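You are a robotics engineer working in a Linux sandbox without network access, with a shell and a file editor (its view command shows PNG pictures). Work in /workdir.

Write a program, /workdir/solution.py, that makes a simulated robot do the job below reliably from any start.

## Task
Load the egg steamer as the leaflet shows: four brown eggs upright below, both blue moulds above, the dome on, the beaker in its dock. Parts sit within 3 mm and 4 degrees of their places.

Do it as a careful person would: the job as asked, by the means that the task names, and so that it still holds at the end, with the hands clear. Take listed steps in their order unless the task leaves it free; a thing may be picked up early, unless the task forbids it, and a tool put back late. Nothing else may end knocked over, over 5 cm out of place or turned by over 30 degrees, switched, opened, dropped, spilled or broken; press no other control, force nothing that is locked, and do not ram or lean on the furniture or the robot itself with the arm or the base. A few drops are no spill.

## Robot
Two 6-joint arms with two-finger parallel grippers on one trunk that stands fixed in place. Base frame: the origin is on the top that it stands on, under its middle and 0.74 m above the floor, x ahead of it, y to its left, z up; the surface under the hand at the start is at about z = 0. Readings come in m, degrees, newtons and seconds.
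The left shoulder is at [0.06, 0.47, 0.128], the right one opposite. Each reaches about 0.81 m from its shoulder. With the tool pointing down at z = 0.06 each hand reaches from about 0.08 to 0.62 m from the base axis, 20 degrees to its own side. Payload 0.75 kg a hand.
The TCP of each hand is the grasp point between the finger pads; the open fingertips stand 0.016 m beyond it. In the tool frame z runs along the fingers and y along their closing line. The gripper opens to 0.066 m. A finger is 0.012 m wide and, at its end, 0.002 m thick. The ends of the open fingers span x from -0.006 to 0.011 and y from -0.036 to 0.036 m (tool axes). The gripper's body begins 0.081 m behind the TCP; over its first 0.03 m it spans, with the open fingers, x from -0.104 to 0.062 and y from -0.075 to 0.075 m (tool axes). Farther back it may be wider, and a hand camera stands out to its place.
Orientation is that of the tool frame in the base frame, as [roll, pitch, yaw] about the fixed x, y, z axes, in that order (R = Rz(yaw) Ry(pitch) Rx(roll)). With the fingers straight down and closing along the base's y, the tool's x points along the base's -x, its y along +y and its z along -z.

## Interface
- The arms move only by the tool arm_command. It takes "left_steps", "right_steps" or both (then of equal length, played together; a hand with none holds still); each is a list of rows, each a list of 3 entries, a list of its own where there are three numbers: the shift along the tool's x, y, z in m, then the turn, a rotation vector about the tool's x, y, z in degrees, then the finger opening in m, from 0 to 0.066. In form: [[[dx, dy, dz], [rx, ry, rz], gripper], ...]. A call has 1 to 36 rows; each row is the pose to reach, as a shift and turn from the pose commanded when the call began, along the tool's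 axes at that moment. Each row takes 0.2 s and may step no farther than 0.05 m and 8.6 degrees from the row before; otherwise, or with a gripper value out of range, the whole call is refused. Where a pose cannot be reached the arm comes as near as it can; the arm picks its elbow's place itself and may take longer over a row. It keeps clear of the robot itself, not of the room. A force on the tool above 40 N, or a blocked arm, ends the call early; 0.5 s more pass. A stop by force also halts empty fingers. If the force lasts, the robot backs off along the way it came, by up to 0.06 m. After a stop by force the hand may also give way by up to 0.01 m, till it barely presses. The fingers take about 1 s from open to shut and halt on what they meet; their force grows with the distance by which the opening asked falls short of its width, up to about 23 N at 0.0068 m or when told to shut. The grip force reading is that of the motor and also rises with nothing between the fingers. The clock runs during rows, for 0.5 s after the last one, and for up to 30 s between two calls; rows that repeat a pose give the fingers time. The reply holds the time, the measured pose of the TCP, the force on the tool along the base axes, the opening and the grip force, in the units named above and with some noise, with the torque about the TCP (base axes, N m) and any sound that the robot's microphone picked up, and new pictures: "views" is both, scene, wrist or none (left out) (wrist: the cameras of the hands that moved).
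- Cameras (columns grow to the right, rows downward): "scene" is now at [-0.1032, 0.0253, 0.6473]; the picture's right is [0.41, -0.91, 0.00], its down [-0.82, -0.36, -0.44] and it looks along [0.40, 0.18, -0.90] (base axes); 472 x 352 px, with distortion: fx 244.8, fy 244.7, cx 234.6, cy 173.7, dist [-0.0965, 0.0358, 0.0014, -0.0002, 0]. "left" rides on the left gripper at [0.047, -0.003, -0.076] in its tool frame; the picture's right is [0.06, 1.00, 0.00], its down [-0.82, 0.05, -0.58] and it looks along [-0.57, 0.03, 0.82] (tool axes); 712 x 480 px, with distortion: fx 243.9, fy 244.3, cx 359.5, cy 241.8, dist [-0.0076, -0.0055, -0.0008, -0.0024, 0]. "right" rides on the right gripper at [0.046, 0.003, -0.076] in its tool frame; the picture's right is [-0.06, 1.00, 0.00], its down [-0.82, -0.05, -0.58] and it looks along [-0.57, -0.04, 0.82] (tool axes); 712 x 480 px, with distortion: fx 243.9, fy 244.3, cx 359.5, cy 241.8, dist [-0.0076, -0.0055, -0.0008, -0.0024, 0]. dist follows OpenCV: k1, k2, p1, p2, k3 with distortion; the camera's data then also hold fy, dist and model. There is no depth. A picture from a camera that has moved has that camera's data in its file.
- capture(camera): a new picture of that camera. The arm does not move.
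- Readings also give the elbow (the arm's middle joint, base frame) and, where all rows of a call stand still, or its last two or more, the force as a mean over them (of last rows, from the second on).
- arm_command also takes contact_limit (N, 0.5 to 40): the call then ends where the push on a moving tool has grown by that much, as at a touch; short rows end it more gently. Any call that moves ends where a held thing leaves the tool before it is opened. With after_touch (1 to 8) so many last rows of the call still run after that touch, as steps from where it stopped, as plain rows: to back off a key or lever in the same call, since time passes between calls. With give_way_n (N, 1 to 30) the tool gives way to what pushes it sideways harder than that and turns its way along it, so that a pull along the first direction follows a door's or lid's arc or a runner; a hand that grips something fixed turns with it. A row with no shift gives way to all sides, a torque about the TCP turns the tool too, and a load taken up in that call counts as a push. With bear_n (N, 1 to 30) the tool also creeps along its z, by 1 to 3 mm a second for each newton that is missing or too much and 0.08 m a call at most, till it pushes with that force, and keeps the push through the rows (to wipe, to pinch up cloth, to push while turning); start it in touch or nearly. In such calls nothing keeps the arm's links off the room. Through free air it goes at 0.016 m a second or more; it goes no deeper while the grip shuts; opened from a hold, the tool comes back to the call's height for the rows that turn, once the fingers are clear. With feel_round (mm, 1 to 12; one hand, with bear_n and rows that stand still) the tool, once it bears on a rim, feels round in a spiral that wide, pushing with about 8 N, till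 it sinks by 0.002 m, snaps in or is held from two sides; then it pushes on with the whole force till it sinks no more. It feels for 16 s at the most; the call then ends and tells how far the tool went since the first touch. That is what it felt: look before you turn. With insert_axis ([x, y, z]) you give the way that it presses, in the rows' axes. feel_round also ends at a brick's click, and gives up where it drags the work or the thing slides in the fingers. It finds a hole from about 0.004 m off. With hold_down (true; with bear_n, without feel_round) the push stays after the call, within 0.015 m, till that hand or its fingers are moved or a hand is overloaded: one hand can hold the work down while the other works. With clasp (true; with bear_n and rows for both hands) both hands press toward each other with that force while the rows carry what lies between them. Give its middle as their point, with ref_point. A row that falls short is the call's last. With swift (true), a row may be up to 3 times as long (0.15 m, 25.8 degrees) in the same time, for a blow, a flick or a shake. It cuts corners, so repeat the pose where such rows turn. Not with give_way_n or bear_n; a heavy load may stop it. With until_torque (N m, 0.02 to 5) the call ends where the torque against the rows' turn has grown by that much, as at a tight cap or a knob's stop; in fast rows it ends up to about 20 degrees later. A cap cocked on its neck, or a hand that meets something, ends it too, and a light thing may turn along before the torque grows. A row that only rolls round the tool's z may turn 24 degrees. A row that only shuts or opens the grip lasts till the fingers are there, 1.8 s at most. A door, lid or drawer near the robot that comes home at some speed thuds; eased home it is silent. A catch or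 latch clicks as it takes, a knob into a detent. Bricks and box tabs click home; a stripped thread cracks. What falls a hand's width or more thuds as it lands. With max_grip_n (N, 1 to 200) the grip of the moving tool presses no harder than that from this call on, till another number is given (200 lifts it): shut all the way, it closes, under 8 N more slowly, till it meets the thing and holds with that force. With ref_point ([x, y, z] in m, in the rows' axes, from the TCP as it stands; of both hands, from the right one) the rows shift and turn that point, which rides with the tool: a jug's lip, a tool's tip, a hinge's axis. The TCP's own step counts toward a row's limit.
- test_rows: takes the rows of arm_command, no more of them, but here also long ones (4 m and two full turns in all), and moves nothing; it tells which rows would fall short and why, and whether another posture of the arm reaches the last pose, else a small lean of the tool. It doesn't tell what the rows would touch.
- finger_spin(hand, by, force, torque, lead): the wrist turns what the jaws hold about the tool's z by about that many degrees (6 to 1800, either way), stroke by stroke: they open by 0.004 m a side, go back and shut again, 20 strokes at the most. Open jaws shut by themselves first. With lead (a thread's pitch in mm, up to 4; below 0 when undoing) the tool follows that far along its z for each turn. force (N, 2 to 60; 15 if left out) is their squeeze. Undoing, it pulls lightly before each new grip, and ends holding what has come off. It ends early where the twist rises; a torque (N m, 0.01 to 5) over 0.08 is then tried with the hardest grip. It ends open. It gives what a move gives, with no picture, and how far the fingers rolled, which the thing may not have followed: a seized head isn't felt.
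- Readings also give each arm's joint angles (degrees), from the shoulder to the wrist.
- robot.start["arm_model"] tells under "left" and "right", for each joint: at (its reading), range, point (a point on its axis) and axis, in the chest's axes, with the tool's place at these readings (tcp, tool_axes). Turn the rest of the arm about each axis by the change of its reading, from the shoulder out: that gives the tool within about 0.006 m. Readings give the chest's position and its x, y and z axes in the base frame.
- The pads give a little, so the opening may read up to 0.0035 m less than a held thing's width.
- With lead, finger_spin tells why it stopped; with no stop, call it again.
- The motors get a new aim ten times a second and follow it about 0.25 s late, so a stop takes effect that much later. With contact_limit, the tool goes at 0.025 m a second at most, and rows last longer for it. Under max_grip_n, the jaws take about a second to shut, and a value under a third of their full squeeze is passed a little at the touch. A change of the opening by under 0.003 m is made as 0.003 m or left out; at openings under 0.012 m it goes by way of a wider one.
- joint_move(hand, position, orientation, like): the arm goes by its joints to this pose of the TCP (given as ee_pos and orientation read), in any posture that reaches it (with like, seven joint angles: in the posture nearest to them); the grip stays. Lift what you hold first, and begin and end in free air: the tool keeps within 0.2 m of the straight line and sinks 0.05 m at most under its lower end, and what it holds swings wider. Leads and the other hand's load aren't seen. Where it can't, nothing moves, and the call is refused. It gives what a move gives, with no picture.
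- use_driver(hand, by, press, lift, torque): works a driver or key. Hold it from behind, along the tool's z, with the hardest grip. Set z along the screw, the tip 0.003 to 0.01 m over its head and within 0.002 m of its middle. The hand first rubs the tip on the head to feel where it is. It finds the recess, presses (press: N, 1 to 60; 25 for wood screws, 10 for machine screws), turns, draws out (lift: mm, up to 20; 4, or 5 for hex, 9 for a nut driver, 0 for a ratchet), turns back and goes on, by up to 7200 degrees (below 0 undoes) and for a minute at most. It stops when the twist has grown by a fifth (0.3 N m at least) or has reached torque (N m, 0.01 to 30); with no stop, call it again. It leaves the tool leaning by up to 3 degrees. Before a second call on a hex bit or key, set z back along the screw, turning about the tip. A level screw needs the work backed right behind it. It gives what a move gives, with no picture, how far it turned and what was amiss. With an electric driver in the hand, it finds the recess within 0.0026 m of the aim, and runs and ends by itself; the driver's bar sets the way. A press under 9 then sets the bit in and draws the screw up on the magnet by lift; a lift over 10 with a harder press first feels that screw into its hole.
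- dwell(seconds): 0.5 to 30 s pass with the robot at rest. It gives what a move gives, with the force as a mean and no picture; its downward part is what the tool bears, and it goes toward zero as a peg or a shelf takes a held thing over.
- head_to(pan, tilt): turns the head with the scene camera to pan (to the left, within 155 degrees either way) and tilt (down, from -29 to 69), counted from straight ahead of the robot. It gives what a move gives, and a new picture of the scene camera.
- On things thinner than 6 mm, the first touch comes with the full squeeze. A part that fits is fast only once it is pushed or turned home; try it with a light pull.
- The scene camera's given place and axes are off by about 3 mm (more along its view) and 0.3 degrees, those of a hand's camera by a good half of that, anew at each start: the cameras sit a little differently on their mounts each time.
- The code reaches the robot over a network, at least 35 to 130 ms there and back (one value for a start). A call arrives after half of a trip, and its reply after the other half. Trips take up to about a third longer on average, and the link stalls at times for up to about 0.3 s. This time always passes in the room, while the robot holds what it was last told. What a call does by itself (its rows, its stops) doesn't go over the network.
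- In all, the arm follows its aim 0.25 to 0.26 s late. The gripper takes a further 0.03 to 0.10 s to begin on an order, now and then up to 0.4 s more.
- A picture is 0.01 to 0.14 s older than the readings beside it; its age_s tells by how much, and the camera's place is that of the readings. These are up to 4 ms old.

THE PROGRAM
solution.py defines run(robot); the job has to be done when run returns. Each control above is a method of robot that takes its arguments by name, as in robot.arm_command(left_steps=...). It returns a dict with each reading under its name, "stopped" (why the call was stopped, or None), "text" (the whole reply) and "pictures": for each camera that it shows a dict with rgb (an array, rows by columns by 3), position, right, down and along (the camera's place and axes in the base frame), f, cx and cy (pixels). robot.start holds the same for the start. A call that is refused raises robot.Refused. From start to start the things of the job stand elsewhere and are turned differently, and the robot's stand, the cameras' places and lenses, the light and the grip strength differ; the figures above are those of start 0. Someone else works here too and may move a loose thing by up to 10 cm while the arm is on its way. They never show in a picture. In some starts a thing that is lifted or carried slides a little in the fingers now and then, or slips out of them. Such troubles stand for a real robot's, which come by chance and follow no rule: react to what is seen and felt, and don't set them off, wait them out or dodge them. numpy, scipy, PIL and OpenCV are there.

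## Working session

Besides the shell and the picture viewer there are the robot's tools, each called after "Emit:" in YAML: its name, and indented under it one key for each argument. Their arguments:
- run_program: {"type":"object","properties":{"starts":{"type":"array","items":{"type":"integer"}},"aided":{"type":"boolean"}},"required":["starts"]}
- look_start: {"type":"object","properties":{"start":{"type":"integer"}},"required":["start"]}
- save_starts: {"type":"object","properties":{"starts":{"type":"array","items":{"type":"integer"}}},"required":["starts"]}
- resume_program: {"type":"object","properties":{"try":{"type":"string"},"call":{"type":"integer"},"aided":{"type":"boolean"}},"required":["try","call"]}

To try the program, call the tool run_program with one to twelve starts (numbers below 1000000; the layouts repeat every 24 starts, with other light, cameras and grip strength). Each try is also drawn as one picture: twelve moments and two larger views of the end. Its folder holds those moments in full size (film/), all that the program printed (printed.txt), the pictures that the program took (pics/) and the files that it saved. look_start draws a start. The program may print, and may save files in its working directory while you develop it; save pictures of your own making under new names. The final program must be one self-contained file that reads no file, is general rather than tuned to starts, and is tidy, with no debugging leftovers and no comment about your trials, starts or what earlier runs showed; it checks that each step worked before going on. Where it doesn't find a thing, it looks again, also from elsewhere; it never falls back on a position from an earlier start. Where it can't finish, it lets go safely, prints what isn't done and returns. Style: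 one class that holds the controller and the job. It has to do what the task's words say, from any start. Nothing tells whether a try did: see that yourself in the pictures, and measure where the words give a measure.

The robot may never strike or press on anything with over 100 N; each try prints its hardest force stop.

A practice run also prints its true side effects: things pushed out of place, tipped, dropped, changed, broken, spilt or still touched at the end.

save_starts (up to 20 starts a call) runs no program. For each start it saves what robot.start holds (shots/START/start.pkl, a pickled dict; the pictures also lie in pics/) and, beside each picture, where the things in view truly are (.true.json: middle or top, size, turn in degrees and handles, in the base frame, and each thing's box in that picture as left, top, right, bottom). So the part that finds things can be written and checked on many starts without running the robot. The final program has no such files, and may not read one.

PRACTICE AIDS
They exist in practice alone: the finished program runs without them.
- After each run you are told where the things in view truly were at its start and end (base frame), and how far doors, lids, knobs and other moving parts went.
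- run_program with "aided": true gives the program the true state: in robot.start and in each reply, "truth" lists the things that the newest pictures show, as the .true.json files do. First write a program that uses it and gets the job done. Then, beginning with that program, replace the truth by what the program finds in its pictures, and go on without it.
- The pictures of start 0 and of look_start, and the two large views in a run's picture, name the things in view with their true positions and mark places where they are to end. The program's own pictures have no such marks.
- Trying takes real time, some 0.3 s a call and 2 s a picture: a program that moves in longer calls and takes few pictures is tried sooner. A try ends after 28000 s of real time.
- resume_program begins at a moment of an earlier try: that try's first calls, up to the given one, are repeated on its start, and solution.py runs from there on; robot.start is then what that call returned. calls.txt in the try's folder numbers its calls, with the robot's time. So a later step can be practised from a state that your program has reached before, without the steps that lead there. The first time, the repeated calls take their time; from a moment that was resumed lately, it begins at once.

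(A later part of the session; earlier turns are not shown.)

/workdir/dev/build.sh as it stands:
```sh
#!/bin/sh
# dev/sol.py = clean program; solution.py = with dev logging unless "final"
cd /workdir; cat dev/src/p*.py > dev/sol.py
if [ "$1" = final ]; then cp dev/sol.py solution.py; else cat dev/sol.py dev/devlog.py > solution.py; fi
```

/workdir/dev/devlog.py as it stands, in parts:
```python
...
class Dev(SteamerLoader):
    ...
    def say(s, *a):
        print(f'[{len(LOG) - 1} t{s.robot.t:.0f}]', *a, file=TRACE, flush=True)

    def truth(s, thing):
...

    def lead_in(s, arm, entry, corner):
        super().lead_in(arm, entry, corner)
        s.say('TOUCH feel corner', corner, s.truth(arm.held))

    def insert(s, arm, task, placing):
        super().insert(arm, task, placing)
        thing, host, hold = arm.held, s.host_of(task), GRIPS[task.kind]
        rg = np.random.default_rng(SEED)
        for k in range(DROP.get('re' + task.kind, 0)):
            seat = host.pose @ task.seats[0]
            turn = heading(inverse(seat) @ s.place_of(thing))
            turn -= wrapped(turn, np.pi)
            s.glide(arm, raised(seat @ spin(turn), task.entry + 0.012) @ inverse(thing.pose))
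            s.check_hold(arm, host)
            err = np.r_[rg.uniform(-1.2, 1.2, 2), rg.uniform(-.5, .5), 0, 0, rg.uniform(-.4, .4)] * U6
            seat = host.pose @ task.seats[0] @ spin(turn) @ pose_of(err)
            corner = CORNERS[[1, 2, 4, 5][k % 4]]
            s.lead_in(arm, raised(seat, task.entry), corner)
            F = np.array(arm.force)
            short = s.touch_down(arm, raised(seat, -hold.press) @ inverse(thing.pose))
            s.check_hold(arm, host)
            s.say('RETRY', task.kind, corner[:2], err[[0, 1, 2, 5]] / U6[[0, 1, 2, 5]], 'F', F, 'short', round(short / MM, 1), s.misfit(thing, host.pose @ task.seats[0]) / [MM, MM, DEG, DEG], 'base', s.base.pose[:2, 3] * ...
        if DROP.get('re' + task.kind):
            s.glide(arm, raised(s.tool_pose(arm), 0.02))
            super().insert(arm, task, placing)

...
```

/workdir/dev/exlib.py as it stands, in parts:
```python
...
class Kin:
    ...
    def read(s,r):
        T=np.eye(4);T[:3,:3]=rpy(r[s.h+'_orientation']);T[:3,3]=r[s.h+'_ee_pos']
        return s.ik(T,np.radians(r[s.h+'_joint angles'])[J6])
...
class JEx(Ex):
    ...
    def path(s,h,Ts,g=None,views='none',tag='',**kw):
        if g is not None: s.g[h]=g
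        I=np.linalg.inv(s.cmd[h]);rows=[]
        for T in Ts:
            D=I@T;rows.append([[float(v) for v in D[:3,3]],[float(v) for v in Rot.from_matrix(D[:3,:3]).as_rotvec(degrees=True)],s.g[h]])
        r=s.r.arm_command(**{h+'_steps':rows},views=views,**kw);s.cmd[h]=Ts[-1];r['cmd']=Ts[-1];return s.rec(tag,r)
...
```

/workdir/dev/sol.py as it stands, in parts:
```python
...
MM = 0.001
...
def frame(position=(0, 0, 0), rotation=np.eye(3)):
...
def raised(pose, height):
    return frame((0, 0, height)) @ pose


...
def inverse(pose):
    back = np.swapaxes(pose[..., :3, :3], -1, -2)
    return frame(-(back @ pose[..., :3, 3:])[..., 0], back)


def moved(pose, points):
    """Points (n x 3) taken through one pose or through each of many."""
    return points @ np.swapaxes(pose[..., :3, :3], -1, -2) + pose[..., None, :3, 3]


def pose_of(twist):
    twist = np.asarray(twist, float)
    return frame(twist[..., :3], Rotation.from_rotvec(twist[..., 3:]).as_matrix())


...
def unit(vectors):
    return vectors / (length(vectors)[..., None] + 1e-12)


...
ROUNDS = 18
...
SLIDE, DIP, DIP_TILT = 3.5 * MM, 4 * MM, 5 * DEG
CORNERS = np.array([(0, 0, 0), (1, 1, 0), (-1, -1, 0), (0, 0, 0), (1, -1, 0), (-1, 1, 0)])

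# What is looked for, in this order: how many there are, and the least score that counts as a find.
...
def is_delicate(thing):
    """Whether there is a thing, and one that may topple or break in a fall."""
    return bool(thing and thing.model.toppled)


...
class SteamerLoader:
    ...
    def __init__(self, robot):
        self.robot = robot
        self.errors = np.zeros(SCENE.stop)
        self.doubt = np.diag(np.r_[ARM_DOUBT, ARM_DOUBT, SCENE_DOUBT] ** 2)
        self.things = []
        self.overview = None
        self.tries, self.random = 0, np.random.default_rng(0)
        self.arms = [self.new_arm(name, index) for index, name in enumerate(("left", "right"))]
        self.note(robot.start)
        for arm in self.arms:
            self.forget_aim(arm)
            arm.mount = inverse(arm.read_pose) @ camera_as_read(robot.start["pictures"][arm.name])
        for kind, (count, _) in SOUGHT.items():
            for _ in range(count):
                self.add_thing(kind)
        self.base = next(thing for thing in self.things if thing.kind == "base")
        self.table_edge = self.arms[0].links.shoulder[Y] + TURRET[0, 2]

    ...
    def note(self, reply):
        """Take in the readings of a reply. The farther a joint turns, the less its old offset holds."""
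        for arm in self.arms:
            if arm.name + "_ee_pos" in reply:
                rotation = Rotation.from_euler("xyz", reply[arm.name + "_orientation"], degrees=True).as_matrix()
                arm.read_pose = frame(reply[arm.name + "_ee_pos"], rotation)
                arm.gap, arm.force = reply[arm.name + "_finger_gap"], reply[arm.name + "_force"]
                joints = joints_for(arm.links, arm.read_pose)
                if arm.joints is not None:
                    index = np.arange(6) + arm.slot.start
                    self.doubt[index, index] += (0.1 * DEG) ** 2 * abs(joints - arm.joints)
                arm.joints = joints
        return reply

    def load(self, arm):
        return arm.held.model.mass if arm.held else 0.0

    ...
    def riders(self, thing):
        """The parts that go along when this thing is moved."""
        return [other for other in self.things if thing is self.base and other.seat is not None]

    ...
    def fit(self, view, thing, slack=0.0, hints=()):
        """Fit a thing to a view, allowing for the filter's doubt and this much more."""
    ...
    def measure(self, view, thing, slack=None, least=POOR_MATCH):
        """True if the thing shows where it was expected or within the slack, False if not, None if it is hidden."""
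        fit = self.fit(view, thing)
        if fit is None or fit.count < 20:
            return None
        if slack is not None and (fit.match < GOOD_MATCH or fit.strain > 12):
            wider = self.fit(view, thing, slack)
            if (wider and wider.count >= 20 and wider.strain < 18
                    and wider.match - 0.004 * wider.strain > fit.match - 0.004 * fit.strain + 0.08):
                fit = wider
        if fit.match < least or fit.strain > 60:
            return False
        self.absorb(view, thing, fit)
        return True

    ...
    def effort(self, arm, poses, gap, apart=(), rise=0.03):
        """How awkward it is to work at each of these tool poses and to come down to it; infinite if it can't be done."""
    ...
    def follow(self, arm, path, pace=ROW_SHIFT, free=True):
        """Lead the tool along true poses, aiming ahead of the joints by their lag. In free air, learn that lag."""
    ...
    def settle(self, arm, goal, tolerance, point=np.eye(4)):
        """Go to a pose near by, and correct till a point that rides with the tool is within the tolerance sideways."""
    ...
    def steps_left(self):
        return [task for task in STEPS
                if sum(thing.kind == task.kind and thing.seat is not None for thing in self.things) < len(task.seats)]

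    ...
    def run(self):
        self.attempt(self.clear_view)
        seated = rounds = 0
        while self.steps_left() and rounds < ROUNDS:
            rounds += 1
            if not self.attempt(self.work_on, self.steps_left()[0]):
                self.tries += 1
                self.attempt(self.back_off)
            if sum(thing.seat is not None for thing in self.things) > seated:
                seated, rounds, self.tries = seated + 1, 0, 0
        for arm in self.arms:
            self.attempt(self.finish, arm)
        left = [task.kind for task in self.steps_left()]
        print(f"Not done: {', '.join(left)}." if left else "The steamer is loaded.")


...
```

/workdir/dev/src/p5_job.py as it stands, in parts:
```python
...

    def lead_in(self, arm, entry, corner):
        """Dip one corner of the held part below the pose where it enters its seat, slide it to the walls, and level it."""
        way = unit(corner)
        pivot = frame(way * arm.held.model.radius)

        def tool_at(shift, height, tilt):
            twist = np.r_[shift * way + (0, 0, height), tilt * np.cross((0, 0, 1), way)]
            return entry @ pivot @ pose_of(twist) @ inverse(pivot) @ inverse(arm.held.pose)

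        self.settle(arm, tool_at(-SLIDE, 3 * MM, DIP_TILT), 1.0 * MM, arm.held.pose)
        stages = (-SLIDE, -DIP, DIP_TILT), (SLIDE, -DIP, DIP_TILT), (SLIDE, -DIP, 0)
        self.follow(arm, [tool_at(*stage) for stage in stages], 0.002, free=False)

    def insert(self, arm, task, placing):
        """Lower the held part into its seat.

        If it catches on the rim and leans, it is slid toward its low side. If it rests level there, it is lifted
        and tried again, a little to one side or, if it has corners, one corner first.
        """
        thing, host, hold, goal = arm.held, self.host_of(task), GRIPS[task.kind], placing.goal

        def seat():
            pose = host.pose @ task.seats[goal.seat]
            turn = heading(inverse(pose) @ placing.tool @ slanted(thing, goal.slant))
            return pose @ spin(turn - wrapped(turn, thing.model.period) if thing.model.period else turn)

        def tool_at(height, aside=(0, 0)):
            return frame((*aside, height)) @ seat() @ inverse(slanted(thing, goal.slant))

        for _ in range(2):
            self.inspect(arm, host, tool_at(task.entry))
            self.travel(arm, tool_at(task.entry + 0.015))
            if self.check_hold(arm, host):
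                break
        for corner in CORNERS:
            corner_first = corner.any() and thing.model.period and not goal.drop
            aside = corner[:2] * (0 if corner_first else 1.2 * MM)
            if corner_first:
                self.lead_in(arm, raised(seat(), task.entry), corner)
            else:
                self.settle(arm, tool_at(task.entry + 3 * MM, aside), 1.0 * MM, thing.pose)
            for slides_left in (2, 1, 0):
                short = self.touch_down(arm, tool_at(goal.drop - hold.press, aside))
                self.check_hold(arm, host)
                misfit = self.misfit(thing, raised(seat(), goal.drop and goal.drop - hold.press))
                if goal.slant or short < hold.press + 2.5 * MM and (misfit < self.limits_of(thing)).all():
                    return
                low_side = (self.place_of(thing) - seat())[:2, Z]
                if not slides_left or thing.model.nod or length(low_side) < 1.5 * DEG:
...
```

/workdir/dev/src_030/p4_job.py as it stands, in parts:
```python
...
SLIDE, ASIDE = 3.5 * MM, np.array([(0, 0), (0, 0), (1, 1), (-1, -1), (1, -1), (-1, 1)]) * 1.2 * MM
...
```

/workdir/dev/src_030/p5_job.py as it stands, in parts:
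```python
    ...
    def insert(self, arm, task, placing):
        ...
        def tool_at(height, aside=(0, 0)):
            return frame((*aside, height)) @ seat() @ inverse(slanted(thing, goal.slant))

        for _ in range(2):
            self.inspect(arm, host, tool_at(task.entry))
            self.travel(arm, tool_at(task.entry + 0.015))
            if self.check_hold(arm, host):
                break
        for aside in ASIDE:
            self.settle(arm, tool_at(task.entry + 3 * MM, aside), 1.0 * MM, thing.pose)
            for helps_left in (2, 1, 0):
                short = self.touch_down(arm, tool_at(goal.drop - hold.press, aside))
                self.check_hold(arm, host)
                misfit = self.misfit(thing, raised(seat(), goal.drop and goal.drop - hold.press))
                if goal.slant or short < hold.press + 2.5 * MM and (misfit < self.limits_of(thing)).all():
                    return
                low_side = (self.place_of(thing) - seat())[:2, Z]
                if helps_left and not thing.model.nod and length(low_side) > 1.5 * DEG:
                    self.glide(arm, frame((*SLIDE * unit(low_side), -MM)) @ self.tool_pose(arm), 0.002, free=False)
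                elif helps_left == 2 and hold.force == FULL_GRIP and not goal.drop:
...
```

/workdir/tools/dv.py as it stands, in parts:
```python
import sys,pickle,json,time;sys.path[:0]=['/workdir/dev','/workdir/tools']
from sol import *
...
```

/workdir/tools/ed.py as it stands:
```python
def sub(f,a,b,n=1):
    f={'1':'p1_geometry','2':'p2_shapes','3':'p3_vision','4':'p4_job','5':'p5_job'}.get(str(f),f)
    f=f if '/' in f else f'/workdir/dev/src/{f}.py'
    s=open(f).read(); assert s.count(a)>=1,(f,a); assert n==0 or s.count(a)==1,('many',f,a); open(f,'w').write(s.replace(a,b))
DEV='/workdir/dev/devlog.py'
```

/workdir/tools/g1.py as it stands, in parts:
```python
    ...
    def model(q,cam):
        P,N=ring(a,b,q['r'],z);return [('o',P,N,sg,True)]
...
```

```bash
cd /workdir; sed -n 445,522p dev/src/p4_job.py; tail -n 2 runs/031_start12/trace.txt | head -1 | cut -c1-200; tail -n 2 runs/032_start12/trace.txt | head -1| cut -c1-200; ALL=1 C=170 tools/tr.sh 031_start12 0 22 | grep -v "search S [a-km-z][a-z]*[^e] " | cut -c1-170
```

```text
        """Check the loose things against a view, and search it for those that are lost."""
        if view.arm is None:
            self.note_overview(view)
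        loose = [thing for thing in self.things if not thing.holder and thing.seat is None]
        for thing in loose:
            if not thing.lost and thing.kind != "leaflet" and self.measure(view, thing) is False:
                self.lose(thing)
        for thing in loose:
            if thing.lost:
                self.search(view, thing)

    def look_round(self, needed):
        """Review the table; while something is missing, again with the arms aside and then through the hands' cameras.

        What was sought in vain like this is only sought again when its kind is needed.
        """
        def lookouts():
            yield None
            for arm in self.arms:
                self.park(arm)
            yield None
            for arm in self.arms:
                spots = [(x, share * arm.links.shoulder[Y]) for x, share in ((0.3, 0.6), (0.17, 0.35), (0.15, 1.1), (0.42, 0.9))]
                for spot in [self.base.pose[:2, 3] + (0.02, 0)] * (not self.base.lost) + spots:
                    pose = frame((*spot, 0.24)) @ pointing(0)
                    if not arm.held and self.reachable(arm, pose) and self.attempt(self.travel, arm, pose):
                        yield arm
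                self.park(arm)

        for arm in lookouts():
            self.review(self.look(arm))
            if not any(thing.lost and (thing.kind in needed or not thing.sought) for thing in self.things):
                return
        for thing in self.things:
            thing.sought = thing.lost

    def bare_spots(self, thing):
        """Upright poses, well apart, at which the last overview shows room to set a thing down."""
        view, room = self.overview, thing.model.radius + 0.012
        camera = self.camera_pose(view)
        spots = grid(np.arange(0.06, 0.5, 0.01), np.arange(-0.15, 0.65, 0.01), [0])
        for other in self.arms:
            spots = spots[length(spots[:, :2] - other.links.shoulder[:2]) > 0.12 + room]
        spots = spots[self.vacant(spots, thing, room)]
        pixels = project(view, moved(inverse(camera) @ frame(spots), np.vstack([ring(disc(r / MM), 0) for r in (room / 2, room)]) * MM))
        plain = (colour_maps(view, camera)["table"][cells(view, pixels)] > 0.3) | ~in_sight(view, pixels)
        spots = spots[plain.mean(-1) > 0.9]
        ranks = sum(self.vacant(spots, thing, room + more).astype(float) for more in (0.01, 0.02, 0.03))
        chosen = []
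        while len(spots) and ranks.max() >= 0:
            chosen.append(spots[ranks.argmax()])
            ranks[length(spots - chosen[-1]) < 0.06] = -1
        return list(frame(np.reshape(chosen, (-1, 3)), about(Z, heading(self.place_of(thing)))))

    # ------------------------------------------------------------------------ room to move

    def reachable(self, arm, poses):
        joints = joints_for(arm.links, poses)
        span = length(poses[..., :3, 3] - arm.links.hand * poses[..., :3, Z] - arm.links.shoulder)
        within = (joints > arm.links.limits[:, 0] + 7 * DEG) & (joints < arm.links.limits[:, 1] - 7 * DEG)
        return within.all(-1) & (span < REACH + MM) & (joints[..., 4] > 14 * DEG) & (abs(joints[..., 3]) < 100 * DEG)

    def feasible(self, arm, path):
        return within_reach(arm.links, path, self.table_edge - 0.042)

    def clearance(self, arm, poses, gap, apart=(), cargo=False):
        """The least room round the hand, the arm and, with cargo, the held thing at each of these tool poses."""
        points, extra = hand_points(gap)
        if cargo and arm.held:
            skin = moved(arm.held.pose, arm.held.model.skin)
            points, extra = np.vstack([points, skin]), np.r_[extra, np.zeros(len(skin))]
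        limbs = chain(arm.links, joints_for(arm.links, poses))
        forearm = limbs.wrist[:, None] + np.linspace(0, 1, 9)[:, None] * (limbs.elbow - limbs.wrist)[:, None]
        crook = limbs.crook[:, None] + np.array([[-0.03], [0.03]]) * limbs.axes[1][:, None]
        points, extra = np.concatenate([moved(poses, points), forearm, crook], 1), np.r_[extra, np.full(9, 0.04), 0.025, 0.025]
        obstacles = [(np.eye(4), MAST)] + [(frame(other.links.shoulder * [1, 1, 0]), TURRET) for other in self.arms]
        obstacles += [(thing.pose, thing.model.blocks) for thing in self.things
                      if not thing.lost and not thing.holder and not any(thing is other for other in apart)]
[251 t341] left errors [0.3, 0.27, 0.75, -2.12, -1.23, -1.14] [0.0, 0.0, -0.07, -0.73, -0.26, 0.0] [ 1.9  1.6  0.9 -0.3  0.1  0.1] [[0.0, 0.11, 0.09, 0.33, 0.36, 0.3], [0.11, 0.28, 0.21, 0.13, 0.15, 0
[290 t407] left errors [-0.12, 0.06, 0.48, -2.15, -1.13, -1.12] [0.0, 0.01, -0.05, -0.34, -0.15, 0.0] [ 1.8  0.9  1.8 -0.2  0.2  0.1] [[0.0, 0.1, 0.1, 0.32, 0.35, 0.3], [0.13, 0.27, 0.2, 0.13, 0.15, 0
[4 t10] search S leaflet True [520.6 187.5 0.] -3 [0.4, 0.09, 0.08]
[4 t10] search S base True [383.3 147. 0.] -85 [0.49, 0.31, 0.28]
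[4 t10] search S dome True [398.7 516. 0.] 4 [0.7, 0.7, 0.4]
[4 t10] CHOOSE rack left 1.02 cpu 0.1
[6 t22] VOTE base -85 -> -85 [123. -12. 109. -25.] True
[6 t22] see l base True n368 m0.73 s1 [-7.5 1.5 4.6 0.7 1.5 -2.4] 
[8 t28] VOTE base -86 -> -86 [262. -15. 236. -75.] True
[8 t28] see l base True n378 m0.77 s3 [-3.8 1.3 0.3 -0.1 0.3 0.1] 
[10 t34] VOTE base -85 -> -85 [382. -48. 352. -100.] True
[10 t34] see l base True n372 m0.72 s2 [0.7 1.7 -0.5 0.2 0.2 -0.] 
[12 t38] VOTE rack 90 -> 90 [84. -16.] False
[12 t38] see l rack True n169 m0.90 s2 [1.9 -2.1 0.8 0. -0.4 -0.8] | true [420. 340. 25.] tilt 0 est-true [0.1 -4.8 0.]
[14 t40] see l rack True n164 m0.89 s1 [0.2 0.1 0.2 0.1 -0.4 -0.] | true [420. 340. 25.] tilt 0 est-true [-0.1 -4.9 0.]
[14 t40] TAKE left rack [419.9 335.1 0.] joints [-20.5 13.8 107.9 0. 58.3 10.3] lean 0
[16 t43] fingers (0, 200) gap 0.0146 32.9
[18 t44] see l rack* True n122 m0.79 s0 [0.2 -0.1 0.4 -0.2 -0. 0.] | true [418. 340. 55.] tilt 0 est-true [0.5 -4.3 -0.4]
[18 t44] PUT left rack 0 0.0 0 effort 0.02 joints [-45.1 22.3 84.4 -0.2 73.4 -19.5]
[20 t47] see l rack* True n120 m0.49 s29 [-0.9 -0.8 -1.4 0.1 -0.2 1.2] | true [433. 251. 112.] tilt 0 est-true [0.3 -6. 1.3]
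[20 t47] VOTE base -85 -> -85 [411. -34. 379. -86.] True
[20 t47] see l base False n196 m0.53 s3 n196 m0.54 s3 [-0.1 -0.6 -1.5 0.1 -0.3 0.1] 
[20 t47] TROUBLE the base isn't where it was
[21 t47] search S base True [384.4 147.3 0.] -85 [0.5, 0.49, 0.49]
[21 t47] PUT left rack 0 0.0 0 effort 0.02 joints [-44.8 22.3 84.3 -0.2 73.4 -19.3]
```

```bash
cd /workdir; cat > /tmp/e1.py <<'E'
import sys; sys.path.insert(0,'/workdir/tools')
from ed import *
sub(4,'''CORNERS = np.array([(0, 0, 0), (1, 1, 0), (-1, -1, 0), (0, 0, 0), (1, -1, 0), (-1, 1, 0)])
''','''ASIDE = np.array([(0, 0), (0, 0), (1, 1), (-1, -1), (1, -1), (-1, 1)]) * 1.2 * MM
''')
sub(4,'''            if (wider and wider.count >= 20 and wider.strain < 18
                    and wider.match - 0.004 * wider.strain > fit.match - 0.004 * fit.strain + 0.08):''',
'''            if (wider and wider.count >= (40 if self.riders(thing) else 20) and wider.strain < 18
                    and wider.match - fit.match > 0.08 + 0.008 * (wider.strain - fit.strain)):''')
s=open('/workdir/dev/src/p5_job.py').read()
a=s.index('    def lead_in(');b=s.index('        thing, host, hold, goal = arm.held')
s=s[:a]+'''    def lead_in(self, arm, entry):
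        """Bring the held part to the pose where it enters its seat, if there is room to do that corner first.

        The corner farthest from the shoulder dips in and slides up to the walls; then the part is levelled.
        """
        way = unit(np.sign(moved(inverse(entry), arm.links.shoulder[None])[0]) * [-1, -1, 0])
        pivot = frame(way * arm.held.model.radius)
        stages = (-SLIDE, 3 * MM, DIP_TILT), (-SLIDE, -DIP, DIP_TILT), (SLIDE, -DIP, DIP_TILT), (SLIDE, -DIP, 0)
        twists = [np.r_[shift * way + (0, 0, height), tilt * np.cross((0, 0, 1), way)] for shift, height, tilt in stages]
        tools = entry @ pivot @ pose_of(twists) @ inverse(arm.held.pose @ pivot)
        roomy = np.isfinite(self.effort(arm, tools, arm.gap, rise=0)).all()
        if roomy:
            self.settle(arm, tools[0], 1.0 * MM, arm.held.pose)
            self.follow(arm, tools[1:], 0.002, free=False)
        return roomy

    def insert(self, arm, task, placing):
        """Lower the held part into its seat.

        If it catches on the rim and leans, it is slid toward its low side; if it rests level there, it is lifted
        and tried a little aside.
        """
'''+s[b:]
open('/workdir/dev/src/p5_job.py','w').write(s)
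sub(5,'''        for corner in CORNERS:
            corner_first = corner.any() and thing.model.period and not goal.drop
            aside = corner[:2] * (0 if corner_first else 1.2 * MM)
            if corner_first:
                self.lead_in(arm, raised(seat(), task.entry), corner)
            else:
                self.settle(''','''        for aside in ASIDE:
            snug = thing.model.period and not goal.drop
            if not (snug and self.lead_in(arm, frame((*aside, task.entry)) @ seat())):
                self.settle(''')
sub(DEV,'''    def lead_in(s, arm, entry, corner):
        super().lead_in(arm, entry, corner)
        s.say('TOUCH feel corner', corner, s.truth(arm.held))
''','''    def lead_in(s, arm, entry):
        r = super().lead_in(arm, entry)
        s.say('LEAD', r, s.truth(arm.held))
        return r
''')
sub(DEV,'''            corner = CORNERS[[1, 2, 4, 5][k % 4]]
            s.lead_in(arm, raised(seat, task.entry), corner)
''','''            s.lead_in(arm, raised(seat, task.entry))
''')
sub(DEV,"corner[:2], err","err")
E
python /tmp/e1.py; dev/build.sh; grep -n "def insert" -B3 -A48 dev/src/p5_job.py | tail -32
```

```text
259-            self.inspect(arm, host, tool_at(task.entry))
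260-            self.travel(arm, tool_at(task.entry + 0.015))
261-            if self.check_hold(arm, host):
262-                break
263-        for aside in ASIDE:
264-            snug = thing.model.period and not goal.drop
265-            if not (snug and self.lead_in(arm, frame((*aside, task.entry)) @ seat())):
266-                self.settle(arm, tool_at(task.entry + 3 * MM, aside), 1.0 * MM, thing.pose)
267-            for slides_left in (2, 1, 0):
268-                short = self.touch_down(arm, tool_at(goal.drop - hold.press, aside))
269-                self.check_hold(arm, host)
270-                misfit = self.misfit(thing, raised(seat(), goal.drop and goal.drop - hold.press))
271-                if goal.slant or short < hold.press + 2.5 * MM and (misfit < self.limits_of(thing)).all():
272-                    return
273-                low_side = (self.place_of(thing) - seat())[:2, Z]
274-                if not slides_left or thing.model.nod or length(low_side) < 1.5 * DEG:
275-                    break
276-                self.glide(arm, frame((*SLIDE * unit(low_side), -MM)) @ self.tool_pose(arm), 0.002, free=False)
277-                self.check_hold(arm, host)
278-                aside = np.clip((self.place_of(thing) - seat())[:2, 3], -2.5 * MM, 2.5 * MM)
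279-            self.glide(arm, tool_at(task.entry + 0.012))
280-            self.check_hold(arm, host)
281-        thing.doubtful = True
282-        raise RuntimeError(f"the {thing.kind} doesn't go in")
283-
284-    def put_in(self, arm, task, placing):
285-        thing = arm.held
286-        self.insert(arm, task, placing)
287-        self.let_go(arm, 0.0 if placing.goal.slant else placing.goal.drop)
288-        if not self.sits_well(arm, task, thing, self.tool_pose(arm) @ frame((0, 0, 0.03))) and not placing.goal.slant:
289-            thing.misfits += 1
290-            raise RuntimeError(f"the {thing.kind} doesn't sit well")
```

```bash
cd /workdir; python - <<'E'
import sys; sys.path.insert(0,'/workdir/tools')
from ed import *
sub(4,"(40 if self.riders(thing) else 20)","(40 if thing.model.period else 20)")
from rp import *
import glob,os,collections,re
C=collections.Counter()
for d in sorted(glob.glob('/workdir/runs/02[3-9]_*')+glob.glob('/workdir/runs/030*')):
    try: R=load(os.path.basename(d))
    except Exception as e: continue
    for i,(n,kw,r) in enumerate(R.LOG):
        ks=[k for k in r if 'heard' in k or 'sound' in k]
        for k in ks: 
            C[k,str(r[k])[:60]]+=1
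            if 'crash' in str(r[k]): print(d,i,r[k])
print(C)
E
```

```text
/workdir/runs/027_start33 87 crash
Counter({('heard', 'crash'): 1})
```

```bash
cd /workdir; cat > /tmp/e1.py <<'E'
import sys; sys.path.insert(0,'/workdir/tools')
from ed import *
sub(4,'''        self.overview = None
''','''        self.overview, self.broken = None, False
''')
sub(4,'''                arm.joints = joints
        return reply''','''                arm.joints = joints
            if is_delicate(arm.held) and "crash" in str(reply.get("heard")):
                self.broken = True
        return reply''')
sub(5,'''        while self.steps_left() and rounds < ROUNDS:''','''        while self.steps_left() and rounds < ROUNDS and not self.broken:''')
sub(5,'''        left = [task.kind for task in self.steps_left()]
''','''        if self.broken:
            print("A part fell and broke.")
        left = [task.kind for task in self.steps_left()]
''')
E
python /tmp/e1.py; dev/build.sh
```

```text
(no output)
```

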